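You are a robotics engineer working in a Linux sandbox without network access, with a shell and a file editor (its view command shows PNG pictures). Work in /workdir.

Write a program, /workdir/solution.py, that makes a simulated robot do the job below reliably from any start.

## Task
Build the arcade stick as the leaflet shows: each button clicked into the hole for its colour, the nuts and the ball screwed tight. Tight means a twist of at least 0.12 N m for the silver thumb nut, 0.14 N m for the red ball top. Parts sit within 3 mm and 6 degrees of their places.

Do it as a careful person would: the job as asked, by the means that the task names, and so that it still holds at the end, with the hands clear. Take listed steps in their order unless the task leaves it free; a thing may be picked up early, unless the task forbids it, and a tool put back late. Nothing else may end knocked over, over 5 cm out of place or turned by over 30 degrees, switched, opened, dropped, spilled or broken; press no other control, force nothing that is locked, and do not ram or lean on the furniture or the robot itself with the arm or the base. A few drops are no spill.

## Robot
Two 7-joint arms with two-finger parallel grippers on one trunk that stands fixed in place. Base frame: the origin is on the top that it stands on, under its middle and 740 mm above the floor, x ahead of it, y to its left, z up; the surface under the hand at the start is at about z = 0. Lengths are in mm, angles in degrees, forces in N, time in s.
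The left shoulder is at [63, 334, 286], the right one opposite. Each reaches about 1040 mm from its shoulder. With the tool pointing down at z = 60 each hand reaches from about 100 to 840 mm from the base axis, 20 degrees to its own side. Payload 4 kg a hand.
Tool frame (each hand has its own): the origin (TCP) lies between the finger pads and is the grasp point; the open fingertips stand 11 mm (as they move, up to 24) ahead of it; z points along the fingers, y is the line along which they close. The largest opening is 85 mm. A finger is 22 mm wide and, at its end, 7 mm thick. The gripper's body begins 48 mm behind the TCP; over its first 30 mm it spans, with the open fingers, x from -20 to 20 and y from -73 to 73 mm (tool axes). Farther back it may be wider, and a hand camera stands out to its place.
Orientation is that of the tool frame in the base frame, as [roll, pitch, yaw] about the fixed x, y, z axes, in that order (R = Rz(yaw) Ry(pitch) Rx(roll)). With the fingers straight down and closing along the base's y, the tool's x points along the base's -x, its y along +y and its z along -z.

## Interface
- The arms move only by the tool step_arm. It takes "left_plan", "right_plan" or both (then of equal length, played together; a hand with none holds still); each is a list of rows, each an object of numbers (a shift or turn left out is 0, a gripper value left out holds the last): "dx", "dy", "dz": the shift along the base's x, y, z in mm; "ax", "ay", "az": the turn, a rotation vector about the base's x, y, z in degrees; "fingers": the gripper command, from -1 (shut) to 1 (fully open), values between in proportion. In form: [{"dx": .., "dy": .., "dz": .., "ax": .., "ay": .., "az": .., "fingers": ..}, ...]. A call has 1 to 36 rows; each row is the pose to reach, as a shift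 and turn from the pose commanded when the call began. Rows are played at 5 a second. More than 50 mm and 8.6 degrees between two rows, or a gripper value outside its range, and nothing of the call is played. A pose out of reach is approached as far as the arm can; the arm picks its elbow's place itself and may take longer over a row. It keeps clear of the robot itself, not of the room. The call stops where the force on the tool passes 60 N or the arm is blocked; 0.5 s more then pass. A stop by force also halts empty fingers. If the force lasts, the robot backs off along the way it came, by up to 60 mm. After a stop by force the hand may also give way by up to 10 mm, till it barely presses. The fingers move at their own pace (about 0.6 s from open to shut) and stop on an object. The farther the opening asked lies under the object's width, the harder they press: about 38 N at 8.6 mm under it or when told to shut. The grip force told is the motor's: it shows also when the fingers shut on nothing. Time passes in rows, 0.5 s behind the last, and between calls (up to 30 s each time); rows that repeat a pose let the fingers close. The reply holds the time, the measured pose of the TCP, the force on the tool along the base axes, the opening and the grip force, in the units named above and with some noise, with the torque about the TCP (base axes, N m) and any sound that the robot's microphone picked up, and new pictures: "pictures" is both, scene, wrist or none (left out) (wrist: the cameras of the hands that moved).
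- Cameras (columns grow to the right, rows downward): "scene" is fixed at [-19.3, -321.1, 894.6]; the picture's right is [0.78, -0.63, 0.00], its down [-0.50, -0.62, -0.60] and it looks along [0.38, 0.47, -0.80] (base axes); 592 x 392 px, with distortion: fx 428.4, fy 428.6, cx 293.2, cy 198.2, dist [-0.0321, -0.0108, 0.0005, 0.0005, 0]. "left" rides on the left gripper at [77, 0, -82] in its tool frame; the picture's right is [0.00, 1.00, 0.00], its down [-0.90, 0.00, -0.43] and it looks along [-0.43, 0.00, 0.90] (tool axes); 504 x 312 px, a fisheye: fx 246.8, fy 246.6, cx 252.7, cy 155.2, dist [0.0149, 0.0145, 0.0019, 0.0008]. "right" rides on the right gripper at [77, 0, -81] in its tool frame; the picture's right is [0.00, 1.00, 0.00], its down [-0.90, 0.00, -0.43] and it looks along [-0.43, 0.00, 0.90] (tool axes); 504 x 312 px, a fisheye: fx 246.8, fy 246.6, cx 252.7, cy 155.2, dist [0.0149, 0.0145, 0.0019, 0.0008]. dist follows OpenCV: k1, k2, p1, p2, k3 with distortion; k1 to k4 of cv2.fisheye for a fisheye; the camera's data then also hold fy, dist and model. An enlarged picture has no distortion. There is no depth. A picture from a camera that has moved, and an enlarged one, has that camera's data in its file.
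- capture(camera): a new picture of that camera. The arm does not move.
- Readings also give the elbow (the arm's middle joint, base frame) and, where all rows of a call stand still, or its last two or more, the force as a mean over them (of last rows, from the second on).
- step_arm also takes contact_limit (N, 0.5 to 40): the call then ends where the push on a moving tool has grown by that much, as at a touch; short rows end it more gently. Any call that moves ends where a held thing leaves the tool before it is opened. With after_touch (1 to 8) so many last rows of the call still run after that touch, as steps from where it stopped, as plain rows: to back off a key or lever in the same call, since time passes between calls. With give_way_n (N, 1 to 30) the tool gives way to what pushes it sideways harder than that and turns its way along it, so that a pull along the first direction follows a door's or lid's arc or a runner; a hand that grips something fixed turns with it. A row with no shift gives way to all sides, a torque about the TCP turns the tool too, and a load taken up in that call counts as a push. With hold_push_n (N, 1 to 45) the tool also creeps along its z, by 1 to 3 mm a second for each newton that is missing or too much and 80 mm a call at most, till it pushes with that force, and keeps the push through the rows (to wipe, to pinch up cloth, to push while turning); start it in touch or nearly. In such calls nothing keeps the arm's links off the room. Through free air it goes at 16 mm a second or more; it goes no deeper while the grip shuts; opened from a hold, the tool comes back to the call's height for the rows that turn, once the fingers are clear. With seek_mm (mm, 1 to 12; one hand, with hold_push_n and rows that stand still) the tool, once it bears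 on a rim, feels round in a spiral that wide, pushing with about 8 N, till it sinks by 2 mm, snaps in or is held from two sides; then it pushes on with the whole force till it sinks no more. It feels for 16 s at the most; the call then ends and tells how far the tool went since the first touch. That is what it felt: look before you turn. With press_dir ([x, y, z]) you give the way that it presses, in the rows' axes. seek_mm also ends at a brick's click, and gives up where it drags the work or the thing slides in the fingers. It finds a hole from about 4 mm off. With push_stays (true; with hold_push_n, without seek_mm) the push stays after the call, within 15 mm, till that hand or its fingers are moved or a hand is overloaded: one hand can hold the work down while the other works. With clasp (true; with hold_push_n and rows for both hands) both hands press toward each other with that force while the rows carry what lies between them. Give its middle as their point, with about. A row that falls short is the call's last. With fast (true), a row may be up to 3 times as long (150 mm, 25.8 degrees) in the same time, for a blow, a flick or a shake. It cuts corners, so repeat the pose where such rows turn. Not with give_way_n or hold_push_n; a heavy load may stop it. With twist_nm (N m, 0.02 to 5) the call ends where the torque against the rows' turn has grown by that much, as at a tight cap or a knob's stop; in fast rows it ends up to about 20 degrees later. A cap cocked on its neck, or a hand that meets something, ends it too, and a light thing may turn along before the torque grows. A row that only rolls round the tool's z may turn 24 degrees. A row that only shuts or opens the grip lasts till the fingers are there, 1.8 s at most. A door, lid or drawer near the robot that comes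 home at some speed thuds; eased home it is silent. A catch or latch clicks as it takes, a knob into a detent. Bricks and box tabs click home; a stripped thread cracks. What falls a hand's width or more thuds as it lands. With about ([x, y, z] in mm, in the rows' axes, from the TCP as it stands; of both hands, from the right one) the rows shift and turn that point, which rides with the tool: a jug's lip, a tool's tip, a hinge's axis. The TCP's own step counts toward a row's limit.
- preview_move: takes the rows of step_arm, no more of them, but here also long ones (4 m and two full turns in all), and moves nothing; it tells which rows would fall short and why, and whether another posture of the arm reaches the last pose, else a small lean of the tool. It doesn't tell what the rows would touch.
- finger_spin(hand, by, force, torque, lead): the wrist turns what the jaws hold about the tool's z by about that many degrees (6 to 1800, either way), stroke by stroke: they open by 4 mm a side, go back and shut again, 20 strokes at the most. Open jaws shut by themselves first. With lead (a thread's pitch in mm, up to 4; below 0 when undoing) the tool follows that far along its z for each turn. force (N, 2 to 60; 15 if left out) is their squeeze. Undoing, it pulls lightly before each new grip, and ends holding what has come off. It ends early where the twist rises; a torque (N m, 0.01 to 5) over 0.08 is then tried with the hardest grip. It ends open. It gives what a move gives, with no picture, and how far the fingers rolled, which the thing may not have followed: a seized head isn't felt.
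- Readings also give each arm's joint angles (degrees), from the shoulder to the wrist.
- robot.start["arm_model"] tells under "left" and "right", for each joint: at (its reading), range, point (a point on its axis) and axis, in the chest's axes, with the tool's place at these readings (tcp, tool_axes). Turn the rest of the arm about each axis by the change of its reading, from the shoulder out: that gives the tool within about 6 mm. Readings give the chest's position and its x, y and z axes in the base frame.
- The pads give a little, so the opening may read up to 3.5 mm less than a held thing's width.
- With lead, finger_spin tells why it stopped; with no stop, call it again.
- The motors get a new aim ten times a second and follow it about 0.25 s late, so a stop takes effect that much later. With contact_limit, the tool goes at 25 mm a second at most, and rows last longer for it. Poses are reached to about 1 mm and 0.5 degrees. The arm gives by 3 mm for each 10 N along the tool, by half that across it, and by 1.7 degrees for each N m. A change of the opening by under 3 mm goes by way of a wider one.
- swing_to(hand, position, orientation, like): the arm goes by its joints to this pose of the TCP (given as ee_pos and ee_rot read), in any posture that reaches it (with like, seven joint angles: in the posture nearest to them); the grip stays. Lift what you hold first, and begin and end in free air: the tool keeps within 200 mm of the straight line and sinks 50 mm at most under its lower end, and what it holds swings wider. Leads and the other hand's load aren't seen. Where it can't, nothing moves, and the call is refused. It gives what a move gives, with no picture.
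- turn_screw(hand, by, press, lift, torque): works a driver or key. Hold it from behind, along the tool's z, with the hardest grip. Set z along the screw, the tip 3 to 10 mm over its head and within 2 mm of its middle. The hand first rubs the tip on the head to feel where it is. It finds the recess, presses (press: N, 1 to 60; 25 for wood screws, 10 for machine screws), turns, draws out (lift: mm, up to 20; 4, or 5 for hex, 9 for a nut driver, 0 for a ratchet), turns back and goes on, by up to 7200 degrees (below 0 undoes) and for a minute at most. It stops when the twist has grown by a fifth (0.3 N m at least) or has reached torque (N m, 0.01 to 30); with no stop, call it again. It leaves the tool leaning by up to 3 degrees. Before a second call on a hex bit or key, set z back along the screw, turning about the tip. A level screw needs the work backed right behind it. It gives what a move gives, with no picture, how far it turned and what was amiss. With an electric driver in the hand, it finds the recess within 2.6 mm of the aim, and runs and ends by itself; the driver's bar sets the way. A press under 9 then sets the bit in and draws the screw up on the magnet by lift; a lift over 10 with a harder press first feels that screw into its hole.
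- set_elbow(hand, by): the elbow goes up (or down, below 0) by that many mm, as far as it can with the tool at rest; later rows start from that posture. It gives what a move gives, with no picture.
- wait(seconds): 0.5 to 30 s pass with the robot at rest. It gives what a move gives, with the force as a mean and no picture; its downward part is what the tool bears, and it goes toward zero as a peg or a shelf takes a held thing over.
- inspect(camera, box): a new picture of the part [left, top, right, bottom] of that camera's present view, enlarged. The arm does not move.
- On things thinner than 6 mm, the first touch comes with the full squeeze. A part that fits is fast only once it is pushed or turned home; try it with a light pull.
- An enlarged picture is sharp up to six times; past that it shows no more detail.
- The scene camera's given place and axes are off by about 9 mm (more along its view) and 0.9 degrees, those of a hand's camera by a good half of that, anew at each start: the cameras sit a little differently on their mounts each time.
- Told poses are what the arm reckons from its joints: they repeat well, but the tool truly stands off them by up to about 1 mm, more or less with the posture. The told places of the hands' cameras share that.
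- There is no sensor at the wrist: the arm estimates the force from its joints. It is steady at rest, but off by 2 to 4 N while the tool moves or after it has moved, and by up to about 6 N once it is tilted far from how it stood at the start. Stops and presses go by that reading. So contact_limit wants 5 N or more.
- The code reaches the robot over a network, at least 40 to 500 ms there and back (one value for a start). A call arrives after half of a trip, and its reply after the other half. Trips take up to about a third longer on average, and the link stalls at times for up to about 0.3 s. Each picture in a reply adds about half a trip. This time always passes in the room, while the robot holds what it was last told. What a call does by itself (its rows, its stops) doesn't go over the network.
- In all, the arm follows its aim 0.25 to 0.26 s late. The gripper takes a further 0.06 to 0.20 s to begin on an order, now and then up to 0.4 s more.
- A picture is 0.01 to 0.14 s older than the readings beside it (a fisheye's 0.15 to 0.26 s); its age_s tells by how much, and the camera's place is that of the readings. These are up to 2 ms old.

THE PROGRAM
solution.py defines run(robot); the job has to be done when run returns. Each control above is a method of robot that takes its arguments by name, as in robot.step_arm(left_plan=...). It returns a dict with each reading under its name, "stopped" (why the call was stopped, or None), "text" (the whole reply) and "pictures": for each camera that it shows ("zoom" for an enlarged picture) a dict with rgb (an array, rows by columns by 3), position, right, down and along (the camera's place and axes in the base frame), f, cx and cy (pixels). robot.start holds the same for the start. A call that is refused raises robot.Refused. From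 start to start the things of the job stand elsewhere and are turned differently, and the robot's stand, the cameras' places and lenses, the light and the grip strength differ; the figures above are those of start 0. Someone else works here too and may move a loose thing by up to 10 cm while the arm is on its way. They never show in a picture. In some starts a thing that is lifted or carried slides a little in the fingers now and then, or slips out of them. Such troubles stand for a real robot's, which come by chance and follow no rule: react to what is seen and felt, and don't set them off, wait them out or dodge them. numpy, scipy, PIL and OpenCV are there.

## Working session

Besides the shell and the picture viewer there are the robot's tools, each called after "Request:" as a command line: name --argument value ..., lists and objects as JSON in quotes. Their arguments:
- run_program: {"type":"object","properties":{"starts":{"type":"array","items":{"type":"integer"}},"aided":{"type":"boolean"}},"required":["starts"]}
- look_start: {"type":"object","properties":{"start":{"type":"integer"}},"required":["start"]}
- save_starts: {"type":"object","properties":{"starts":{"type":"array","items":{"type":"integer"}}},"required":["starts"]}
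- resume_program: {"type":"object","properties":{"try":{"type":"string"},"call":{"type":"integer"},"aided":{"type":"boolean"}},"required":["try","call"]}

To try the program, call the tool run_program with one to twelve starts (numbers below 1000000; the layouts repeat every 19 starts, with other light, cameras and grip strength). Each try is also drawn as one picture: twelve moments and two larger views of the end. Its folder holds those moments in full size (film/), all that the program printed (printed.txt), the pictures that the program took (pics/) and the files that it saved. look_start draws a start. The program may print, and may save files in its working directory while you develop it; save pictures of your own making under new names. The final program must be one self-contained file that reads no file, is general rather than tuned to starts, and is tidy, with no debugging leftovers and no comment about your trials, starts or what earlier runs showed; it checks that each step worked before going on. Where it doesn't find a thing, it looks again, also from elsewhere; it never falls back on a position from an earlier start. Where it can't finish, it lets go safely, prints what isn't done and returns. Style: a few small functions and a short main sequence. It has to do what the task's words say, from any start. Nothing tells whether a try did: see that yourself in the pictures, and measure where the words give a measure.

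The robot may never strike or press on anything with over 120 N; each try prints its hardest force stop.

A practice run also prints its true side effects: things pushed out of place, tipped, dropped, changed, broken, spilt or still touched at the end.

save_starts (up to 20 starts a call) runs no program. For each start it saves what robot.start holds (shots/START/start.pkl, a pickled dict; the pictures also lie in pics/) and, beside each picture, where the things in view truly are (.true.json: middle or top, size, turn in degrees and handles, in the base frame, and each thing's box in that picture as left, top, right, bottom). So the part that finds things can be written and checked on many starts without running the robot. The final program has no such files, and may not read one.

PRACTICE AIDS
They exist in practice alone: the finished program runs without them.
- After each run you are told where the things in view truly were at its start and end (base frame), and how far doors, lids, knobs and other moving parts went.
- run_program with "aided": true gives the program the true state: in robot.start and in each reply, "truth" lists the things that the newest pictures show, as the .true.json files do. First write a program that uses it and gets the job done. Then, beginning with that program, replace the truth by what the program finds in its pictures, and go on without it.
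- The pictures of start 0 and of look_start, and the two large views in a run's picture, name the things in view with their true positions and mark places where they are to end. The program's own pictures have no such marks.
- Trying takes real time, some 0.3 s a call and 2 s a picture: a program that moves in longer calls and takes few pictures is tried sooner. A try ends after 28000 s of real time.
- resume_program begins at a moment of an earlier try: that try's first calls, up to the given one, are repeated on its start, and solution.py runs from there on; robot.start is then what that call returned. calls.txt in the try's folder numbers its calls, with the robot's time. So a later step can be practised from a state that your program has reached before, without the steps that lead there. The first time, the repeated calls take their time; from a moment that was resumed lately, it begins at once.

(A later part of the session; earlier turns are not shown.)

```bash
cd /workdir; cat dev/s8_*.py dev/s9_*.py
```

```text
# ---------------------------------------------------------------- the loose parts

Grip = namedtuple("Grip", "kind foot lean")     # the foot's place in the tool's frame, and the tool's lean


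def usual_grip(kind, lean, room=TALL):
    """The grip for a part with this much room under its foot."""
    tips = tool_pose((max(kind.tips, 0.5 - room) + lean / 8) * UP, 0, lean)
    return Grip(kind, apply(np.linalg.inv(tips), (0, 0, 0)) + tip_reach(kind.width) * UP, lean)


def holding(grip, foot, heading):
    """The tool's pose when the part's foot is at this point."""
    return tool_pose(foot, heading, grip.lean) @ frame(-grip.foot)


def hands_for(bench, kind, point):
    return [hand for hand in bench.hands if hand.reaches(point + (kind.tips + 23) * UP)]


def headings(bench, hand, grip, foot):
    """The cost and the heading of clearly different ways to hold a part at a place, the freest first."""
    clash, options, distinct = bench.clash(), [], []
    on_panel = foot[2] > 20
    points = hull(grip.kind.width + (6 if on_panel else 14))
    limit = 135 if on_panel and grip.kind.thread else 165     # screwing takes room to turn the wrist
    for wrist in range(-limit, limit + 1, 15):
        heading = heading_of(hand.stance(foot, wrist))
        pose = holding(grip, foot, heading)
        if hand.attains(pose):
            sight = on_panel * gap((pose @ CAMERA_IN_TOOL)[:3, 3], bench.case[:3, 3])
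            cost = clash(apply(pose, points)) + 0.2 * sight + 0.1 * abs(wrist - hand.wrist(hand.pose))
            options.append((cost, heading))
    for cost, heading in sorted(options):
        if all(abs(wrap(heading - taken)) > 25 for _, taken in distinct):
            distinct.append((cost, heading))
    return distinct


def least_cost(bench, hand, grip, foot):
    return min(headings(bench, hand, grip, foot), default=(1e6,))[0]


def choose_grip(bench, hand, kind, places, attempt):
    """An upright or a leaning grip, whichever is freer at these places; the other one after two failures."""
    grips = [usual_grip(kind, lean, places[0][2]) for lean in (0, 12)]
    grips.sort(key=lambda grip: 6 * grip.lean + sum(least_cost(bench, hand, grip, foot) for foot in places))
    return grips[attempt % 4 == 2]


def approach(bench, hand, grip, foot, attempt=0):
    """Travels to over a place with the freest turn of the wrist, and returns the heading."""
    for _, heading in headings(bench, hand, grip, foot)[attempt % 2:][:6]:
        try:
            bench.travel(hand, hand.over(holding(grip, foot, heading)))
        except NoWay:
            continue
        if hand.can_move(holding(grip, foot, heading)):
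            return heading
        hand.snags.append(holding(grip, foot, heading))
    raise Setback(f"the {hand.name} hand finds no way down")


def close_views(bench, hand, kind, point):
    return bench.views_round(hand, point + kind.height / 2 * UP, [(0, 150, -60), (0, 150, 60)], 50)


def find_level(bench, hand, part):
    """Tells from two sides whether a part stands on the table or on the holder."""
    kind, point = part
    point, score = pinpoint(close_views(bench, hand, kind, point), kind, [(*point[:2], foot) for foot in kind.feet])
    if score < 0.65:
        bench.refuted.append(part)
        raise Setback(f"the {kind.name} is not where it was")
    return Part(kind, point)


def confirm(bench, hand, part):
    """Takes a close look at a part, and returns its exact place."""
    seen = identify(hand.look(part.point + part.kind.height / 2 * UP, 36), part)
    if seen is None:
        bench.refuted.append(part)
        raise Setback(f"the {part.kind.name} is not where it was")
    if seen.kind is not part.kind:
        bench.loose = [other for other in bench.loose if other.kind is not seen.kind] + [seen]
        raise Setback(f"what looked like a {part.kind.name} is a {seen.kind.name}")
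    return seen.point


def seize(hand, kind, pose, width):
    """Shuts the fingers, which stand on either side of a part at this pose."""
    hand.grip(0)
    if not -5 < hand.opening - width < 2.5:
        hand.release(width + 14)
        raise Setback(f"the fingers did not close on a {kind.name}")
    hand.load = corners_of(kind, np.linalg.inv(hand.pose) @ pose)


def pick(bench, hand, part, bound_for, attempt):
    """Lifts a part off the table, with a grip that also suits the places it is bound for."""
    kind = part.kind
    bench.forget(part)
    bench.last_seen = part.point
    if len(kind.feet) > 1:
        part = find_level(bench, hand, part)
    grip = choose_grip(bench, hand, kind, [part.point, *bound_for], attempt)
    heading = approach(bench, hand, grip, part.point, attempt)
    hover = max(kind.height + 20, 48) - kind.tips
    hand.descend(raised(holding(grip, part.point, heading), hover), opening=kind.width + 14)
    point = confirm(bench, hand, part)
    hand.descend(raised(holding(grip, point, heading), kind.height - kind.tips + 6))
    hand.descend(holding(grip, point, heading), step=4)
    grip = grip._replace(foot=apply(np.linalg.inv(hand.pose), point) * (1, 0, 1))
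    seize(hand, kind, frame(point), kind.width)
    hand.grasp = grip
    hand.rise()


def check_load(hand):
    """Looks whether the part still sits in the fingers where it was gripped."""
    kind = hand.grasp.kind
    held = frame(apply(hand.pose, hand.grasp.foot), heading_of(hand.pose) * UP)
    view = hand.look(held[:3, 3] + kind.height / 2 * UP, 32, at_load=True)
    slides = np.array([hand.pose[:3, :2] @ (x, y) for x in np.arange(-12, 12.1, 0.5) for y in np.arange(-3, 3.1, 0.5)])
    pose, support = search_near([view], kind.shape, held, slides, 0.8)
    slid = abs((pose - held)[:3, 3] @ hand.pose[:3, 0]) > 4.5 and support > 0.6 * kind.par
    if slid or not -3.5 < hand.opening - kind.width < 2.5:
        raise Setback(f"the {kind.name} has shifted in the fingers")


def lower(hand, goal, kind):
    """Lowers the held part into its seat, feeling for the way if it meets a rim. Returns whether it is in."""
    end, push = raised(goal, -2), 10
    if kind is DISC:     # it is so thin that a push tips it in the fingers: it stops at the sleeve, and goes on gently
        end, push = raised(goal, SLEEVE.home + SLEEVE.height - kind.rest), hand.read("grip_force") / 5
    hand.descend(raised(goal, kind.entry - kind.rest + 8))
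    hand.move(end, step=2.5, contact_limit=7)
    for feel in ({}, {"seek_mm": 4}):
        if hand.point[2] > goal[2, 3] + 2.5:
            hand.press(push, **feel)
    return hand.point[2] < goal[2, 3] + 2.5 and gap(hand.point, goal[:3, 3]) < 7


def insert(bench, hand, seat):
    """Puts the held part into a seat, and lets go of it."""
    kind = hand.grasp.kind
    for retry in range(4):
        foot = apply(bench.case, seat + kind.rest * UP)
        heading = approach(bench, hand, hand.grasp, foot, retry)
        bench.last_seen = foot
        check_load(hand)
        check_panel(bench, hand)
        if lower(hand, holding(hand.grasp, apply(bench.case, seat + kind.rest * UP), heading), kind):
            hand.release(kind.width + 6)
            bench.last_seen = None
            return
        hand.rise()
    raise Setback(f"the {kind.name} does not go in")


def click(bench, hand, part):
    """Presses a button, which stands in its hole under the hand, home with the shut fingertips."""
    goal = hand.aim.copy()
    goal[:3, 3] = apply(bench.case, part.point + (part.kind.home + part.kind.height) * UP) - tip_reach(0) * goal[:3, 2]
    hand.move(raised(goal, 15), step=8)
    hand.grip(0)
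    hand.move(raised(goal, -3), step=2.5, contact_limit=10)
    hand.press(18)
    if abs(hand.point[2] - goal[2, 3]) > 3:
        raise Setback(f"the {part.kind.name} does not go home")


def is_seated(bench, hand, part):
    """Whether a look from where the hand is shows a part in its seat, home or not."""
    check_panel(bench, hand)
    kind, pose = part.kind, bench.case @ frame(part.point)
    view = hand.look(apply(pose, max(kind.home, 0) * UP), 40)
    shifts = np.vstack([grid(2.5, 0.5) + height * UP for height in np.arange(0, kind.rest - kind.home + 1)])
    return search_near([view], fitted_shape(kind), pose, shifts, 0.8)[1] > 0.7 * kind.par


def put_down(bench, hand, takers):
    """Sets the held part down on a free spot that these hands reach, and returns the spot."""
    grip, clash = hand.grasp, bench.clash()
    room = np.vstack([circle((0, 0, z), radius) for radius, z in ((1, 3), (20, 3), (40, 3), (65, 40), (100, 100))])
    spots = [spot for spot in grid(300, 15) + (300, 80, 0) if all(taker.reaches(spot + 40 * UP) for taker in takers)
             and all(gap(spot, snag[:3, 3]) > 60 for snag in hand.snags)]
    costs = {tuple(spot): clash(spot + room) / 4 + 0.1 * gap(spot, hand.point) for spot in spots}
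    spot = np.array(min(spread(sorted(costs, key=costs.get), 35)[:50],
                        key=lambda spot: costs[spot] + least_cost(bench, hand, grip, np.array(spot))))
    goal = holding(grip, spot, approach(bench, hand, grip, spot))
    bench.last_seen = spot
    hand.descend(raised(goal, 8))
    hand.move(raised(goal, -6), step=2, contact_limit=6)
    hand.release(hand.opening + 14)
    hand.rise(OPEN)
    return spot


# ---------------------------------------------------------------- parts that have gone astray

Fallen = namedtuple("Fallen", "cost tool width lean")     # a grasp, and the lean to put the part down with


def fallen_grasps(kind, tilt, pose):
    """Ways to take a fallen part, with a cost for how far from upright they leave it.

    The hand rights a part by leaning forwards. A grasp from another side only serves to get it into the open.
    """
    for turn, lean, aside in product(range(0, 360, 30 if tilt == 180 else 90), (27, 15, 0, -15), (0, -5, 5)):
        endwise = tilt < 180 and turn % 180
        width = kind.height * np.sin(np.radians(tilt)) if endwise else kind.width
        point = apply(pose, (kind.height if endwise else kind.tips + kind.ring[1]) / 2 * UP)
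        depth = min(point[2] - 1 - abs(lean) / 5, 8)
        tool = tool_pose(point + aside * towards(heading_of(pose) + turn), heading_of(pose) + turn, lean)
        gain = min(tilt, lean + 55) * (tilt == 180 or not turn)
        yield Fallen(4 * abs(aside) - 2 * gain, tool @ frame((depth - tip_reach(width)) * UP), width, lean - gain)


def pick_fallen(bench, kind, tilt, pose):
    """Lifts a fallen part so that it can be put down as near to upright as the wrist allows. Returns the hand."""
    clash = bench.clash()
    options = [(grasp.cost + clash(apply(grasp.tool, hull(grasp.width + 10))) + 30 * hand.parked, hand, grasp)
               for grasp in fallen_grasps(kind, tilt, pose) for hand in bench.hands if hand.attains(grasp.tool)]
    if not options:
        raise Setback(f"the fallen {kind.name} is out of reach")
    _, hand, (_, tool, width, lean) = min(options, key=lambda option: option[0])
    bench.travel(hand, hand.over(tool))
    hand.descend(raised(tool, 45), opening=width + 10)
    hand.descend(tool, step=4)
    seize(hand, kind, pose, width)
    up, middle = tool_pose((0, 0, 0), 0, lean)[2, :3], hand.load.mean(0)
    hand.grasp = Grip(kind, middle + up * ((hand.load - middle) @ up).min(), lean)
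    hand.rise()
    return hand


def examine(bench, kind, points):
    """Looks closely at one place after another for a part of this kind. Returns the best of what find_lie gives."""
    lies = [(0, 0, None)]
    for point in points:
        hand = min(hands_for(bench, kind, point), key=lambda hand: hand.parked, default=None)
        if hand and lies[-1][0] < 0.78:
            lie = find_lie(close_views(bench, hand, kind, point), kind, point)
            lies += [lie] * bench.is_vacant(middle_of(kind, lie[2]), 12)
    return max(lies, key=lambda lie: lie[0])


def stand_up(bench, kind, points):
    """Searches these places for a part, and turns it until it stands upright."""
    for turns in range(5):
        score, tilt, pose = examine(bench, kind, points)
        if score < 0.64:
            break
        if not tilt:
            bench.loose.append(Part(kind, pose[:3, 3]))
            return
        bench.last_seen = pose[:3, 3]
        hand = pick_fallen(bench, kind, tilt, pose)
        points = [put_down(bench, hand, [hand])]
    if turns:
        raise Setback(f"the {kind.name} does not stay upright")


def recover(bench, kind, views):
    """Searches views for the parts that are missed. One of this kind may have fallen over, and is stood up."""
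    count = len(bench.loose)
    bench.take_stock(views, bench.panel)
    if kind.tilts:
        for part in bench.loose[count:]:
            if part.kind is kind:
                bench.forget(part)
                stand_up(bench, kind, [part.point])
        if kind in bench.missed():
            stand_up(bench, kind, bench.strays(views, kind)[:4])


def look_around(bench, point):
    """Views of the surroundings of a place."""
    hand = next(hand for hand in bench.hands if not hand.parked)
    wrist = np.clip(hand.wrist(hand.pose), -165, 165)
    return [bench.view_from(hand, point * (1, 1, 0) + 80 * towards(angle) + 290 * UP, wrist, point, 170)
            for angle in (180, 60, -60)]


# ---------------------------------------------------------------- fitting the parts

def fetch(bench, kind, foot, attempt):
    """Gets a part of this kind into a hand that reaches the place, and returns that hand."""
    if bench.last_seen is not None:
        point, bench.last_seen = bench.last_seen, None
        recover(bench, kind, look_around(bench, point))
    if not any(part.kind is kind for part in bench.loose):
        recover(bench, kind, survey(bench, attempt + 1))
    takers = hands_for(bench, kind, foot)
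    options = [(hand, part) for part in bench.loose if part.kind is kind for hand in hands_for(bench, kind, part.point)]
    if not options:
        raise Setback(f"no {kind.name} is to be seen within reach")
    hand, part = min(options, key=lambda pair: (pair[0] not in takers, pair[0].parked,
                                                len(hands_for(bench, kind, pair[1].point))))
    if hand not in takers:
        pick(bench, hand, part, [], attempt)
        hand, part = takers[0], Part(kind, put_down(bench, hand, bench.hands))
    pick(bench, hand, part, [foot], attempt)
    return hand


def visit(bench, hand, part, attempt):
    """Takes an empty hand to over a seat. Returns the grip and the heading for working there."""
    foot = apply(bench.case, part.point + part.kind.rest * UP)
    grip = choose_grip(bench, hand, part.kind, [foot], attempt)
    heading = approach(bench, hand, grip, foot, attempt)
    check_panel(bench, hand)
    return grip, heading


def fit(bench, part, attempt):
    """Fills a seat. After a setback it first looks whether the part has got there all the same."""
    kind, foot = part.kind, apply(bench.case, part.point + part.kind.rest * UP)
    hand = min(hands_for(bench, kind, foot), key=lambda hand: hand.parked, default=None)
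    if hand is None:
        raise Unfinished(f"the seat of a {kind.name} is out of reach")
    if not (bench.tried is part and visit(bench, hand, part, 0) and is_seated(bench, hand, part)):
        hand = fetch(bench, kind, foot, attempt)
        bench.tried = part
        insert(bench, hand, part.point)
    if kind in BUTTONS:
        click(bench, hand, part)
    hand.rise(OPEN)
    if not is_seated(bench, hand, part):
        bench.last_seen = foot
        raise Setback(f"the {kind.name} is not in its place")
    bench.fitted.append(part)
    bench.last_seen = None


def screw_down(hand, start, lead, tight, firm):
    """Turns a part in short strokes from a pose until it is firm.

    A weak grip slips before that. The part then has all the twist that the fingers can give, and must prove tight.
    """
    def stroke(torque):
        hand.move(start)
        stopped = hand.call("finger_spin", hand=hand.name, by=60, force=25, torque=torque, lead=lead)["stopped"]
        if stopped and "rose to the torque" not in stopped:
            raise Setback(stopped)
        return bool(stopped)

    return any(stroke(tight) and (stroke(firm) or stroke(tight)) for _ in range(50))


def tighten(bench, part, attempt):
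    """Screws a part tight. The arm that is farther away does it, as its elbow stays clear."""
    kind, foot = part.kind, apply(bench.case, part.point)
    hand = max(hands_for(bench, kind, foot), key=lambda hand: gap(hand.shoulder, foot))
    grip, heading = visit(bench, hand, part, attempt)
    start = holding(grip, apply(bench.case, part.point + (kind.home + 1.5) * UP), heading) @ frame(turn=-30 * UP)
    hand.descend(raised(start, kind.height + 10), opening=kind.width + 10)
    hand.descend(start, step=4)
    if not screw_down(hand, start, *kind.thread):
        raise Setback(f"the {kind.name} did not come tight")
    hand.rise(OPEN)
    if not is_seated(bench, hand, part):
        raise Setback(f"the {kind.name} is not in its place")

# ---------------------------------------------------------------- the job

def free_hands(bench):
    """Lifts the hand at work clear, and stands what it still holds on the table."""
    for hand in bench.hands:
        if not hand.parked:
            hand.rise()
            if len(hand.load) and hand.grasp:
                put_down(bench, hand, [hand])
            hand.release(OPEN)


def persist(bench, step, *arguments, attempts=8):
    """Carries out a step, starting it afresh after each setback."""
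    for attempt in range(attempts):
        try:
            if attempt:
                free_hands(bench)
            return step(bench, *arguments, attempt)
        except Setback as setback:
            print(f"Trying again: {setback}")
            reason = str(setback)
    raise Unfinished(reason)


def build(bench):
    for hand in sorted(bench.hands, key=lambda hand: abs(hand.point[1])):
        bench.stand_ready(hand)
    hand, views, rails = persist(bench, mount_panel, attempts=4)
    persist(bench, calibrate, next(other for other in bench.hands if other is not hand), attempts=4)
    bench.done.append("panel")
    bench.take_relief(views, rails)
    bench.take_stock(views, rails)
    for kind in KINDS:
        for seat in sorted(bench.seats(kind), key=lambda seat: len(hands_for(bench, kind, apply(bench.case, seat)))):
            persist(bench, fit, Part(kind, seat))
        for part in bench.fitted:
            if part.kind is kind and kind.thread:
                persist(bench, tighten, part, attempts=3)
        bench.done.append(kind.name)


def withdraw(bench, attempt):
    free_hands(bench)
    for hand in bench.hands:
        if not hand.parked:
            bench.stand_ready(hand)


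def run(robot):
    bench = Bench(robot)
    try:
        build(bench)
        print("The arcade stick is built.")
    except (Unfinished, Setback) as trouble:
        left = [name for name in ["panel"] + [kind.name for kind in KINDS] if name not in bench.done]
        print(f"Stopped: {trouble}. Not done: {', '.join(left)}.")
    try:
        persist(bench, withdraw, attempts=4)
    except Unfinished as trouble:
        print(f"The hands could not be taken clear: {trouble}.")
```

```bash
cd /workdir; cp -r dev dev_bak8; cat dev/s[0-9]_*.py > solution.py; python3 -m py_compile solution.py && echo ok; python3 -m pyflakes solution.py 2>/dev/null; grep -n -i "debug\|pickle\|open(\|truth" solution.py; wc solution.py; md5sum solution.py
```

```text
ok
 1562  9209 73593 solution.py
3ea6143a584333993f8c435e74d6d04b  solution.py
```

Request:
run_program --starts '[200,201,202,203,204,205,206,207,208,209,210,211]'

```text
start 200: the program ran to its end; ended at 3314 s after 1015 calls; force stops 0; side effects: none; picture: runs/031_start200/film.png
truly, at the start (base frame, mm): arcade stick case middle [226.0, 227.0, 47.0], turned -90.0 degrees; button panel middle [277.0, 483.0, 16.0], turned 0.0 degrees; lever sleeve middle [173.0, 7.0, 21.0], turned 76.0 degrees; dust disc middle [414.0, 99.0, 15.0], turned -93.0 degrees; silver thumb nut middle [415.0, 366.0, 7.0], turned -129.0 degrees; silver thumb nut middle [404.0, 205.0, 7.0], turned 50.0 degrees; silver thumb nut middle [411.0, 320.0, 7.0], turned 5.0 degrees; silver thumb nut middle [350.0, 69.0, 7.0], turned -163.0 degrees; red arcade button middle [285.0, -15.0, 17.0], turned -84.0 degrees; red arcade button middle [70.0, 86.0, 17.0], turned -27.0 degrees; yellow arcade button middle [-47.0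, 85.0, 17.0], turned -110.0 degrees; yellow arcade button middle [348.0, -16.0, 17.0], turned 53.0 degrees; green arcade button middle [508.0, -57.0, 17.0], turned -96.0 degrees; green arcade button middle [119.0, -21.0, 17.0], turned -99.0 degrees; blue arcade button middle [354.0, 135.0, 17.0], turned -94.0 degrees; blue arcade button middle [235.0, 59.0, 17.0], turned 18.0 degrees
truly, at the end (base frame, mm): arcade stick case middle [226.0, 228.0, 47.0], turned -90.0 degrees; button panel middle [226.0, 228.0, 50.0], turned -90.0 degrees; lever sleeve middle [217.0, 307.0, 61.0], turned -40.0 degrees; dust disc middle [217.0, 307.0, 53.0], turned -55.0 degrees; silver thumb nut middle [297.0, 116.0, 58.0], turned 123.0 degrees; silver thumb nut middle [297.0, 338.0, 58.0], turned 49.0 degrees; silver thumb nut middle [155.0, 117.0, 58.0], turned -119.0 degrees; silver thumb nut middle [155.0, 339.0, 58.0], turned 3.0 degrees; red arcade button middle [232.0, 248.0, 45.0], turned -64.0 degrees; red arcade button middle [191.0, 248.0, 45.0], turned -128.0 degrees; yellow arcade button middle [203.0, 208.0, 45.0], turned -140.0 degrees; yellow arcade button middle [244.0, 208.0, 45.0], turned 151.0 degrees; green arcade button middle [244.0, 168.0, 45.0], turned -120.0 degrees; green arcade button middle [203.0, 168.0, 45.0], turned -134.0 degrees; blue arcade button middle [238.0, 128.0, 45.0], turned -38.0 degrees; blue arcade button middle [197.0, 128.0, 45.0], turned -19.0 degrees
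The arcade stick is built.

start 201: the program ran to its end; ended at 2839 s after 1152 calls; force stops 0; side effects: none; picture: runs/031_start201/film.png
truly, at the start (base frame, mm): arcade stick case middle [322.0, 144.0, 47.0], turned -90.0 degrees; button panel middle [377.0, 384.0, 16.0], turned 0.0 degrees; lever sleeve middle [444.0, -138.0, 21.0], turned -90.0 degrees; dust disc middle [512.0, -46.0, 15.0], turned -90.0 degrees; silver thumb nut middle [463.0, 259.0, 7.0], turned 20.0 degrees; silver thumb nut middle [508.0, 186.0, 7.0], turned 19.0 degrees; silver thumb nut middle [584.0, -147.0, 7.0], turned 170.0 degrees; silver thumb nut middle [500.0, 139.0, 7.0], turned 111.0 degrees; red arcade button middle [405.0, -90.0, 17.0], turned 40.0 degrees; red arcade button middle [180.0, 203.0, 17.0], turned -76.0 degrees; yellow arcade button middle [105.0, 32.0, 17.0], turned 62.0 degrees; yellow arcade button middle [639.0, -116.0, 17.0], turned 122.0 degrees; green arcade button middle [394.0, -32.0, 17.0], turned -86.0 degrees; green arcade button middle [210.0, -113.0, 17.0], turned -156.0 degrees; blue arcade button middle [318.0, -56.0, 17.0], turned 98.0 degrees; blue arcade button middle [149.0, -72.0, 17.0], turned 105.0 degrees
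truly, at the end (base frame, mm): arcade stick case middle [321.0, 141.0, 47.0], turned -90.0 degrees; button panel middle [322.0, 141.0, 50.0], turned -90.0 degrees; lever sleeve middle [312.0, 221.0, 61.0], turned 45.0 degrees; dust disc middle [312.0, 222.0, 53.0], turned -40.0 degrees; silver thumb nut middle [392.0, 252.0, 58.0], turned -2.0 degrees; silver thumb nut middle [250.0, 252.0, 58.0], turned 147.0 degrees; silver thumb nut middle [393.0, 30.0, 58.0], turned -129.0 degrees; silver thumb nut middle [251.0, 30.0, 58.0], turned -5.0 degrees; red arcade button middle [287.0, 160.0, 45.0], turned 71.0 degrees; red arcade button middle [328.0, 161.0, 45.0], turned -92.0 degrees; yellow arcade button middle [299.0, 120.0, 45.0], turned 42.0 degrees; yellow arcade button middle [340.0, 121.0, 45.0], turned 163.0 degrees; green arcade button middle [340.0, 81.0, 45.0], turned 63.0 degrees; green arcade button middle [299.0, 80.0, 45.0], turned 164.0 degrees; blue arcade button middle [334.0, 41.0, 45.0], turned 134.0 degrees; blue arcade button middle [293.0, 40.0, 45.0], turned 106.0 degrees
Trying again: the ball top is not in its place
Trying again: no ball top is to be seen within reach
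Trying again: no ball top is to be seen within reach
Trying again: no ball top is to be seen within reach
Trying again: no ball top is to be seen within reach
Trying again: no ball top is to be seen within reach
Trying again: no ball top is to be seen within reach
Trying again: no ball top is to be seen within reach
Stopped: no ball top is to be seen within reach. Not done: ball top.

start 202: the program ran to its end; ended at 2650 s after 989 calls; force stops 0; side effects: none; picture: runs/031_start202/film.png
truly, at the start (base frame, mm): arcade stick case middle [329.0, 150.0, 47.0], turned -90.0 degrees; button panel middle [347.0, 390.0, 16.0], turned -2.0 degrees; lever sleeve middle [510.0, 177.0, 21.0], turned -104.0 degrees; dust disc middle [512.0, -46.0, 15.0], turned -90.0 degrees; silver thumb nut middle [512.0, 277.0, 7.0], turned -98.0 degrees; silver thumb nut middle [508.0, 218.0, 7.0], turned 123.0 degrees; silver thumb nut middle [647.0, -97.0, 7.0], turned 168.0 degrees; silver thumb nut middle [516.0, 129.0, 7.0], turned -168.0 degrees; red arcade button middle [246.0, -115.0, 17.0], turned 24.0 degrees; red arcade button middle [113.0, -11.0, 17.0], turned -28.0 degrees; yellow arcade button middle [307.0, -61.0, 17.0], turned -87.0 degrees; yellow arcade button middle [437.0, -105.0, 17.0], turned 19.0 degrees; green arcade button middle [647.0, -157.0, 17.0], turned -116.0 degrees; green arcade button middle [200.0, 125.0, 17.0], turned -45.0 degrees; blue arcade button middle [440.0, -14.0, 17.0], turned 34.0 degrees; blue arcade button middle [370.0, -48.0, 17.0], turned -164.0 degrees
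truly, at the end (base frame, mm): arcade stick case middle [327.0, 149.0, 47.0], turned -90.0 degrees; button panel middle [327.0, 149.0, 50.0], turned -90.0 degrees; lever sleeve middle [319.0, 229.0, 61.0], turned -101.0 degrees; dust disc middle [319.0, 230.0, 53.0], turned -40.0 degrees; silver thumb nut middle [398.0, 38.0, 58.0], turned -129.0 degrees; silver thumb nut middle [256.0, 38.0, 58.0], turned -1.0 degrees; silver thumb nut middle [256.0, 260.0, 58.0], turned -179.0 degrees; silver thumb nut middle [398.0, 260.0, 58.0], turned 171.0 degrees; red arcade button middle [333.0, 169.0, 45.0], turned 23.0 degrees; red arcade button middle [292.0, 169.0, 46.0], turned -104.0 degrees; yellow arcade button middle [304.0, 129.0, 45.0], turned -118.0 degrees; yellow arcade button middle [345.0, 129.0, 45.0], turned 48.0 degrees; green arcade button middle [345.0, 89.0, 45.0], turned -112.0 degrees; green arcade button middle [304.0, 89.0, 45.0], turned -149.0 degrees; blue arcade button middle [339.0, 49.0, 45.0], turned 78.0 degrees; blue arcade button middle [298.0, 49.0, 45.0], turned 165.0 degrees
The arcade stick is built.

start 203: the program ran to its end; ended at 2846 s after 1059 calls; force stops 0; side effects: none; picture: runs/031_start203/film.png
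truly, at the start (base frame, mm): arcade stick case middle [272.0, 194.0, 47.0], turned -90.0 degrees; button panel middle [311.0, 427.0, 16.0], turned -1.0 degrees; lever sleeve middle [418.0, 208.0, 21.0], turned 97.0 degrees; dust disc middle [458.0, -10.0, 15.0], turned -86.0 degrees; silver thumb nut middle [441.0, 305.0, 7.0], turned -77.0 degrees; silver thumb nut middle [447.0, 246.0, 7.0], turned -92.0 degrees; silver thumb nut middle [470.0, 183.0, 7.0], turned 44.0 degrees; silver thumb nut middle [530.0, -92.0, 7.0], turned 26.0 degrees; red arcade button middle [121.0, 52.0, 17.0], turned 11.0 degrees; red arcade button middle [132.0, 205.0, 17.0], turned -142.0 degrees; yellow arcade button middle [163.0, -36.0, 17.0], turned -124.0 degrees; yellow arcade button middle [583.0, -87.0, 17.0], turned -91.0 degrees; green arcade button middle [321.0, 21.0, 17.0], turned -66.0 degrees; green arcade button middle [222.0, -2.0, 17.0], turned 169.0 degrees; blue arcade button middle [378.0, -53.0, 17.0], turned -53.0 degrees; blue arcade button middle [404.0, 24.0, 17.0], turned -94.0 degrees
truly, at the end (base frame, mm): arcade stick case middle [271.0, 194.0, 47.0], turned -89.0 degrees; button panel middle [271.0, 194.0, 50.0], turned -89.0 degrees; lever sleeve middle [262.0, 273.0, 61.0], turned -48.0 degrees; dust disc middle [263.0, 273.0, 53.0], turned -35.0 degrees; silver thumb nut middle [344.0, 84.0, 58.0], turned -116.0 degrees; silver thumb nut middle [202.0, 82.0, 58.0], turned 132.0 degrees; silver thumb nut middle [340.0, 306.0, 58.0], turned 31.0 degrees; silver thumb nut middle [198.0, 304.0, 58.0], turned -178.0 degrees; red arcade button middle [277.0, 214.0, 45.0], turned 28.0 degrees; red arcade button middle [236.0, 214.0, 45.0], turned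 -153.0 degrees; yellow arcade button middle [249.0, 174.0, 45.0], turned -109.0 degrees; yellow arcade button middle [290.0, 174.0, 45.0], turned -50.0 degrees; green arcade button middle [249.0, 134.0, 45.0], turned -82.0 degrees; green arcade button middle [290.0, 134.0, 45.0], turned 153.0 degrees; blue arcade button middle [244.0, 94.0, 45.0], turned -58.0 degrees; blue arcade button middle [285.0, 94.0, 45.0], turned -46.0 degrees
Trying again: the black button is not where it was
The arcade stick is built.

start 204: the program ran to its end; ended at 3017 s after 1023 calls; force stops 0; side effects: none; picture: runs/031_start204/film.png
truly, at the start (base frame, mm): arcade stick case middle [272.0, 94.0, 47.0], turned -90.0 degrees; button panel middle [319.0, 338.0, 16.0], turned -1.0 degrees; lever sleeve middle [496.0, -194.0, 21.0], turned -153.0 degrees; dust disc middle [462.0, -82.0, 15.0], turned -89.0 degrees; silver thumb nut middle [414.0, 129.0, 7.0], turned 155.0 degrees; silver thumb nut middle [462.0, 142.0, 7.0], turned 137.0 degrees; silver thumb nut middle [451.0, 62.0, 7.0], turned -100.0 degrees; silver thumb nut middle [593.0, -158.0, 7.0], turned 93.0 degrees; red arcade button middle [333.0, -157.0, 17.0], turned -101.0 degrees; red arcade button middle [249.0, -92.0, 17.0], turned 176.0 degrees; yellow arcade button middle [188.0, -128.0, 17.0], turned 8.0 degrees; yellow arcade button middle [311.0, -83.0, 17.0], turned 22.0 degrees; green arcade button middle [389.0, -124.0, 17.0], turned 81.0 degrees; green arcade button middle [84.0, -123.0, 17.0], turned 34.0 degrees; blue arcade button middle [571.0, -226.0, 17.0], turned -128.0 degrees; blue arcade button middle [115.0, 45.0, 17.0], turned 137.0 degrees
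truly, at the end (base frame, mm): arcade stick case middle [270.0, 92.0, 47.0], turned -90.0 degrees; button panel middle [270.0, 91.0, 50.0], turned -90.0 degrees; lever sleeve middle [262.0, 172.0, 61.0], turned -17.0 degrees; dust disc middle [262.0, 172.0, 53.0], turned -38.0 degrees; silver thumb nut middle [342.0, -19.0, 58.0], turned 166.0 degrees; silver thumb nut middle [200.0, -20.0, 58.0], turned 11.0 degrees; silver thumb nut middle [341.0, 203.0, 58.0], turned -113.0 degrees; silver thumb nut middle [199.0, 202.0, 58.0], turned 103.0 degrees; red arcade button middle [276.0, 111.0, 45.0], turned -69.0 degrees; red arcade button middle [235.0, 111.0, 45.0], turned 57.0 degrees; yellow arcade button middle [247.0, 71.0, 45.0], turned 47.0 degrees; yellow arcade button middle [288.0, 72.0, 45.0], turned 70.0 degrees; green arcade button middle [288.0, 32.0, 45.0], turned 118.0 degrees; green arcade button middle [247.0, 31.0, 45.0], turned 48.0 degrees; blue arcade button middle [242.0, -9.0, 45.0], turned 164.0 degrees; blue arcade button middle [283.0, -8.0, 45.0], turned 160.0 degrees
Trying again: the green button is not where it was
The arcade stick is built.

start 205: the program ran to its end; ended at 3252 s after 1018 calls; force stops 0; side effects: none; picture: runs/031_start205/film.png
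truly, at the start (base frame, mm): arcade stick case middle [322.0, 244.0, 47.0], turned -90.0 degrees; button panel middle [302.0, 487.0, 16.0], turned 3.0 degrees; lever sleeve middle [421.0, 67.0, 21.0], turned -6.0 degrees; dust disc middle [512.0, 53.0, 15.0], turned -90.0 degrees; silver thumb nut middle [505.0, 412.0, 7.0], turned -83.0 degrees; silver thumb nut middle [514.0, 283.0, 7.0], turned -69.0 degrees; silver thumb nut middle [507.0, 198.0, 7.0], turned -85.0 degrees; silver thumb nut middle [511.0, 157.0, 7.0], turned -29.0 degrees; red arcade button middle [393.0, 8.0, 17.0], turned 63.0 degrees; red arcade button middle [328.0, -12.0, 17.0], turned 130.0 degrees; yellow arcade button middle [52.0, 115.0, 17.0], turned 37.0 degrees; yellow arcade button middle [455.0, 204.0, 17.0], turned 128.0 degrees; green arcade button middle [367.0, 72.0, 17.0], turned -83.0 degrees; green arcade button middle [129.0, 206.0, 17.0], turned -82.0 degrees; blue arcade button middle [589.0, -91.0, 17.0], turned 177.0 degrees; blue arcade button middle [161.0, 83.0, 17.0], turned 132.0 degrees
truly, at the end (base frame, mm): arcade stick case middle [319.0, 244.0, 47.0], turned -90.0 degrees; button panel middle [320.0, 244.0, 50.0], turned -90.0 degrees; lever sleeve middle [311.0, 324.0, 61.0], turned 69.0 degrees; dust disc middle [311.0, 324.0, 53.0], turned -30.0 degrees; silver thumb nut middle [391.0, 354.0, 58.0], turned -101.0 degrees; silver thumb nut middle [248.0, 133.0, 58.0], turned 138.0 degrees; silver thumb nut middle [390.0, 132.0, 58.0], turned -114.0 degrees; silver thumb nut middle [249.0, 355.0, 58.0], turned 76.0 degrees; red arcade button middle [326.0, 264.0, 45.0], turned 93.0 degrees; red arcade button middle [285.0, 264.0, 45.0], turned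 30.0 degrees; yellow arcade button middle [297.0, 224.0, 45.0], turned -33.0 degrees; yellow arcade button middle [338.0, 223.0, 45.0], turned 140.0 degrees; green arcade button middle [296.0, 184.0, 45.0], turned -130.0 degrees; green arcade button middle [337.0, 183.0, 45.0], turned 48.0 degrees; blue arcade button middle [331.0, 143.0, 45.0], turned -177.0 degrees; blue arcade button middle [290.0, 144.0, 45.0], turned -14.0 degrees
The arcade stick is built.

start 206: the program ran to its end; ended at 2829 s after 1027 calls; force stops 0; side effects: none; picture: runs/031_start206/film.png
truly, at the start (base frame, mm): arcade stick case middle [322.0, 144.0, 47.0], turned -90.0 degrees; button panel middle [372.0, 391.0, 16.0], turned 2.0 degrees; lever sleeve middle [497.0, 5.0, 27.0], turned -164.0 degrees; dust disc middle [512.0, -46.0, 15.0], turned -90.0 degrees; silver thumb nut middle [498.0, 260.0, 7.0], turned 71.0 degrees; silver thumb nut middle [448.0, 261.0, 7.0], turned -107.0 degrees; silver thumb nut middle [507.0, 72.0, 7.0], turned 94.0 degrees; silver thumb nut middle [516.0, 193.0, 7.0], turned -109.0 degrees; red arcade button middle [92.0, -118.0, 17.0], turned 10.0 degrees; red arcade button middle [237.0, -69.0, 17.0], turned -175.0 degrees; yellow arcade button middle [614.0, -126.0, 17.0], turned -25.0 degrees; yellow arcade button middle [430.0, -95.0, 17.0], turned -5.0 degrees; green arcade button middle [393.0, -24.0, 17.0], turned -92.0 degrees; green arcade button middle [88.0, 89.0, 17.0], turned 128.0 degrees; blue arcade button middle [448.0, -24.0, 17.0], turned -104.0 degrees; blue arcade button middle [367.0, -118.0, 17.0], turned 35.0 degrees
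truly, at the end (base frame, mm): arcade stick case middle [321.0, 143.0, 47.0], turned -90.0 degrees; button panel middle [322.0, 143.0, 50.0], turned -90.0 degrees; lever sleeve middle [313.0, 223.0, 61.0], turned -109.0 degrees; dust disc middle [313.0, 224.0, 53.0], turned -39.0 degrees; silver thumb nut middle [393.0, 32.0, 58.0], turned 26.0 degrees; silver thumb nut middle [392.0, 254.0, 58.0], turned 4.0 degrees; silver thumb nut middle [251.0, 31.0, 58.0], turned -10.0 degrees; silver thumb nut middle [250.0, 253.0, 58.0], turned 3.0 degrees; red arcade button middle [287.0, 163.0, 45.0], turned -77.0 degrees; red arcade button middle [328.0, 163.0, 45.0], turned -168.0 degrees; yellow arcade button middle [299.0, 123.0, 45.0], turned 79.0 degrees; yellow arcade button middle [340.0, 123.0, 45.0], turned -7.0 degrees; green arcade button middle [340.0, 83.0, 45.0], turned 57.0 degrees; green arcade button middle [299.0, 83.0, 45.0], turned 102.0 degrees; blue arcade button middle [334.0, 43.0, 45.0], turned -75.0 degrees; blue arcade button middle [293.0, 43.0, 45.0], turned 12.0 degrees
Trying again: the fingers did not close on a thumb nut
The arcade stick is built.

start 207: the program ran to its end; ended at 3093 s after 1006 calls; force stops 0; side effects: none; picture: runs/031_start207/film.png
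truly, at the start (base frame, mm): arcade stick case middle [270.0, 95.0, 47.0], turned -90.0 degrees; button panel middle [344.0, 335.0, 16.0], turned -3.0 degrees; lever sleeve middle [164.0, -93.0, 21.0], turned 143.0 degrees; dust disc middle [459.0, -96.0, 15.0], turned -87.0 degrees; silver thumb nut middle [456.0, 211.0, 7.0], turned -85.0 degrees; silver thumb nut middle [461.0, 118.0, 7.0], turned -112.0 degrees; silver thumb nut middle [267.0, -78.0, 7.0], turned 169.0 degrees; silver thumb nut middle [553.0, -173.0, 7.0], turned 101.0 degrees; red arcade button middle [367.0, -120.0, 17.0], turned 38.0 degrees; red arcade button middle [50.0, -182.0, 17.0], turned -117.0 degrees; yellow arcade button middle [120.0, -18.0, 17.0], turned -173.0 degrees; yellow arcade button middle [397.0, -53.0, 17.0], turned 163.0 degrees; green arcade button middle [121.0, 95.0, 17.0], turned -92.0 degrees; green arcade button middle [456.0, 23.0, 17.0], turned -114.0 degrees; blue arcade button middle [173.0, -164.0, 17.0], turned 123.0 degrees; blue arcade button middle [302.0, -154.0, 17.0], turned -53.0 degrees
truly, at the end (base frame, mm): arcade stick case middle [271.0, 94.0, 47.0], turned -90.0 degrees; button panel middle [271.0, 94.0, 50.0], turned -90.0 degrees; lever sleeve middle [263.0, 175.0, 61.0], turned 73.0 degrees; dust disc middle [262.0, 175.0, 53.0], turned -16.0 degrees; silver thumb nut middle [343.0, 205.0, 58.0], turned -77.0 degrees; silver thumb nut middle [201.0, 206.0, 58.0], turned -9.0 degrees; silver thumb nut middle [342.0, -17.0, 58.0], turned -164.0 degrees; silver thumb nut middle [200.0, -16.0, 58.0], turned -113.0 degrees; red arcade button middle [236.0, 114.0, 45.0], turned 73.0 degrees; red arcade button middle [277.0, 114.0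, 45.0], turned -59.0 degrees; yellow arcade button middle [289.0, 74.0, 45.0], turned -155.0 degrees; yellow arcade button middle [248.0, 74.0, 45.0], turned 112.0 degrees; green arcade button middle [248.0, 34.0, 45.0], turned -42.0 degrees; green arcade button middle [289.0, 34.0, 45.0], turned -129.0 degrees; blue arcade button middle [283.0, -6.0, 45.0], turned -142.0 degrees; blue arcade button middle [242.0, -6.0, 45.0], turned -38.0 degrees
The arcade stick is built.

start 208: the program ran to its end; ended at 3027 s after 1026 calls; force stops 0; side effects: none; picture: runs/031_start208/film.png
truly, at the start (base frame, mm): arcade stick case middle [272.0, 194.0, 47.0], turned -90.0 degrees; button panel middle [321.0, 440.0, 16.0], turned 3.0 degrees; lever sleeve middle [383.0, 306.0, 21.0], turned -78.0 degrees; dust disc middle [462.0, 16.0, 15.0], turned -89.0 degrees; silver thumb nut middle [460.0, 239.0, 7.0], turned 165.0 degrees; silver thumb nut middle [391.0, -47.0, 7.0], turned 43.0 degrees; silver thumb nut middle [411.0, 183.0, 7.0], turned -88.0 degrees; silver thumb nut middle [404.0, 128.0, 7.0], turned 58.0 degrees; red arcade button middle [333.0, -50.0, 17.0], turned 125.0 degrees; red arcade button middle [65.0, -131.0, 17.0], turned 4.0 degrees; yellow arcade button middle [118.0, 157.0, 17.0], turned -20.0 degrees; yellow arcade button middle [462.0, 141.0, 17.0], turned 113.0 degrees; green arcade button middle [558.0, -96.0, 17.0], turned -34.0 degrees; green arcade button middle [109.0, 18.0, 17.0], turned 14.0 degrees; blue arcade button middle [328.0, 11.0, 17.0], turned -106.0 degrees; blue arcade button middle [231.0, -23.0, 17.0], turned -87.0 degrees
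truly, at the end (base frame, mm): arcade stick case middle [271.0, 195.0, 47.0], turned -91.0 degrees; button panel middle [271.0, 195.0, 50.0], turned -91.0 degrees; lever sleeve middle [264.0, 274.0, 61.0], turned -23.0 degrees; dust disc middle [263.0, 274.0, 53.0], turned -13.0 degrees; silver thumb nut middle [344.0, 305.0, 58.0], turned 180.0 degrees; silver thumb nut middle [199.0, 85.0, 58.0], turned -84.0 degrees; silver thumb nut middle [202.0, 307.0, 58.0], turned 59.0 degrees; silver thumb nut middle [341.0, 83.0, 58.0], turned 92.0 degrees; red arcade button middle [236.0, 215.0, 45.0], turned 57.0 degrees; red arcade button middle [277.0, 215.0, 45.0], turned 64.0 degrees; yellow arcade button middle [248.0, 175.0, 45.0], turned -66.0 degrees; yellow arcade button middle [289.0, 175.0, 45.0], turned 119.0 degrees; green arcade button middle [247.0, 135.0, 45.0], turned -93.0 degrees; green arcade button middle [288.0, 135.0, 45.0], turned 55.0 degrees; blue arcade button middle [282.0, 95.0, 45.0], turned -52.0 degrees; blue arcade button middle [241.0, 95.0, 45.0], turned -112.0 degrees
Trying again: the green button is not where it was
The arcade stick is built.

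start 209: the program ran to its end; ended at 2840 s after 1005 calls; force stops 0; side effects: none; picture: runs/031_start209/film.png
truly, at the start (base frame, mm): arcade stick case middle [272.0, 144.0, 47.0], turned -90.0 degrees; button panel middle [327.0, 383.0, 16.0], turned 0.0 degrees; lever sleeve middle [247.0, -98.0, 21.0], turned 10.0 degrees; dust disc middle [464.0, -71.0, 15.0], turned -90.0 degrees; silver thumb nut middle [490.0, 394.0, 7.0], turned -120.0 degrees; silver thumb nut middle [445.0, 256.0, 7.0], turned -67.0 degrees; silver thumb nut middle [420.0, 138.0, 7.0], turned 25.0 degrees; silver thumb nut middle [439.0, 65.0, 7.0], turned 164.0 degrees; red arcade button middle [344.0, -23.0, 17.0], turned -16.0 degrees; red arcade button middle [106.0, -22.0, 17.0], turned -165.0 degrees; yellow arcade button middle [159.0, -95.0, 17.0], turned -28.0 degrees; yellow arcade button middle [521.0, -184.0, 17.0], turned 141.0 degrees; green arcade button middle [412.0, 2.0, 17.0], turned -86.0 degrees; green arcade button middle [366.0, -99.0, 17.0], turned -173.0 degrees; blue arcade button middle [281.0, -35.0, 17.0], turned -69.0 degrees; blue arcade button middle [112.0, 79.0, 17.0], turned -4.0 degrees
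truly, at the end (base frame, mm): arcade stick case middle [271.0, 144.0, 47.0], turned -89.0 degrees; button panel middle [272.0, 144.0, 50.0], turned -89.0 degrees; lever sleeve middle [262.0, 224.0, 61.0], turned 136.0 degrees; dust disc middle [262.0, 225.0, 53.0], turned -53.0 degrees; silver thumb nut middle [343.0, 34.0, 58.0], turned 132.0 degrees; silver thumb nut middle [341.0, 256.0, 58.0], turned -95.0 degrees; silver thumb nut middle [199.0, 254.0, 58.0], turned 41.0 degrees; silver thumb nut middle [201.0, 32.0, 58.0], turned 14.0 degrees; red arcade button middle [237.0, 164.0, 45.0], turned -68.0 degrees; red arcade button middle [278.0, 164.0, 45.0], turned -180.0 degrees; yellow arcade button middle [249.0, 124.0, 45.0], turned -88.0 degrees; yellow arcade button middle [290.0, 124.0, 45.0], turned -174.0 degrees; green arcade button middle [290.0, 84.0, 45.0], turned 67.0 degrees; green arcade button middle [249.0, 84.0, 45.0], turned 156.0 degrees; blue arcade button middle [244.0, 44.0, 45.0], turned -101.0 degrees; blue arcade button middle [285.0, 44.0, 45.0], turned 18.0 degrees
Trying again: the black button is not where it was
The arcade stick is built.

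start 210: the program ran to its end; ended at 2743 s after 997 calls; force stops 0; side effects: none; picture: runs/031_start210/film.png
truly, at the start (base frame, mm): arcade stick case middle [322.0, 94.0, 47.0], turned -90.0 degrees; button panel middle [390.0, 342.0, 16.0], turned 1.0 degrees; lever sleeve middle [184.0, 0.0, 21.0], turned 162.0 degrees; dust disc middle [512.0, -96.0, 15.0], turned -90.0 degrees; silver thumb nut middle [465.0, 141.0, 7.0], turned -86.0 degrees; silver thumb nut middle [507.0, 129.0, 7.0], turned -96.0 degrees; silver thumb nut middle [520.0, 16.0, 7.0], turned 84.0 degrees; silver thumb nut middle [503.0, 73.0, 7.0], turned -160.0 degrees; red arcade button middle [109.0, -152.0, 17.0], turned 166.0 degrees; red arcade button middle [205.0, -137.0, 17.0], turned 17.0 degrees; yellow arcade button middle [127.0, -37.0, 17.0], turned 79.0 degrees; yellow arcade button middle [457.0, -175.0, 17.0], turned -109.0 degrees; green arcade button middle [264.0, -93.0, 17.0], turned -15.0 degrees; green arcade button middle [364.0, -160.0, 17.0], turned -103.0 degrees; blue arcade button middle [636.0, -216.0, 17.0], turned -17.0 degrees; blue arcade button middle [204.0, -69.0, 17.0], turned 110.0 degrees
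truly, at the end (base frame, mm): arcade stick case middle [322.0, 94.0, 47.0], turned -91.0 degrees; button panel middle [322.0, 95.0, 50.0], turned -91.0 degrees; lever sleeve middle [315.0, 174.0, 61.0], turned -50.0 degrees; dust disc middle [315.0, 174.0, 53.0], turned -38.0 degrees; silver thumb nut middle [250.0, -16.0, 58.0], turned 142.0 degrees; silver thumb nut middle [395.0, 205.0, 58.0], turned -92.0 degrees; silver thumb nut middle [392.0, -17.0, 58.0], turned 6.0 degrees; silver thumb nut middle [253.0, 206.0, 58.0], turned -38.0 degrees; red arcade button middle [328.0, 114.0, 45.0], turned -163.0 degrees; red arcade button middle [287.0, 115.0, 45.0], turned 31.0 degrees; yellow arcade button middle [299.0, 75.0, 45.0], turned 68.0 degrees; yellow arcade button middle [340.0, 74.0, 45.0], turned -99.0 degrees; green arcade button middle [298.0, 35.0, 45.0], turned -5.0 degrees; green arcade button middle [339.0, 34.0, 45.0], turned -75.0 degrees; blue arcade button middle [292.0, -5.0, 45.0], turned -48.0 degrees; blue arcade button middle [333.0, -6.0, 45.0], turned 158.0 degrees
The arcade stick is built.

start 211: the program ran to its end; ended at 3061 s after 1037 calls; force stops 0; side effects: none; picture: runs/031_start211/film.png
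truly, at the start (base frame, mm): arcade stick case middle [233.0, 161.0, 47.0], turned 3.0 degrees; button panel middle [300.0, 367.0, 16.0], turned 5.0 degrees; lever sleeve middle [497.0, 55.0, 21.0], turned 141.0 degrees; dust disc middle [511.0, -52.0, 15.0], turned -93.0 degrees; silver thumb nut middle [479.0, 264.0, 7.0], turned -96.0 degrees; silver thumb nut middle [476.0, 156.0, 7.0], turned 43.0 degrees; silver thumb nut middle [391.0, -40.0, 7.0], turned 175.0 degrees; silver thumb nut middle [340.0, -43.0, 7.0], turned 170.0 degrees; red arcade button middle [107.0, -65.0, 17.0], turned -52.0 degrees; red arcade button middle [190.0, -49.0, 17.0], turned 4.0 degrees; yellow arcade button middle [374.0, 13.0, 17.0], turned -68.0 degrees; yellow arcade button middle [455.0, -14.0, 17.0], turned 105.0 degrees; green arcade button middle [304.0, 10.0, 17.0], turned -17.0 degrees; green arcade button middle [262.0, -58.0, 17.0], turned -107.0 degrees; blue arcade button middle [618.0, -125.0, 17.0], turned 96.0 degrees; blue arcade button middle [224.0, 20.0, 17.0], turned 12.0 degrees
truly, at the end (base frame, mm): arcade stick case middle [233.0, 160.0, 47.0], turned 3.0 degrees; button panel middle [234.0, 160.0, 50.0], turned 3.0 degrees; lever sleeve middle [153.0, 147.0, 61.0], turned 16.0 degrees; dust disc middle [153.0, 148.0, 53.0], turned 122.0 degrees; silver thumb nut middle [340.0, 237.0, 58.0], turned -147.0 degrees; silver thumb nut middle [348.0, 95.0, 58.0], turned 23.0 degrees; silver thumb nut middle [118.0, 225.0, 58.0], turned -24.0 degrees; silver thumb nut middle [126.0, 83.0, 58.0], turned 134.0 degrees; red arcade button middle [213.0, 165.0, 45.0], turned -43.0 degrees; red arcade button middle [216.0, 124.0, 45.0], turned -6.0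 degrees; yellow arcade button middle [253.0, 179.0, 45.0], turned 27.0 degrees; yellow arcade button middle [255.0, 138.0, 45.0], turned 46.0 degrees; green arcade button middle [292.0, 181.0, 45.0], turned 138.0 degrees; green arcade button middle [295.0, 140.0, 45.0], turned -51.0 degrees; blue arcade button middle [333.0, 177.0, 45.0], turned 48.0 degrees; blue arcade button middle [335.0, 137.0, 45.0], turned 67.0 degrees
Trying again: the green button is not where it was
Trying again: the right hand met something on its way down
The arcade stick is built.
```

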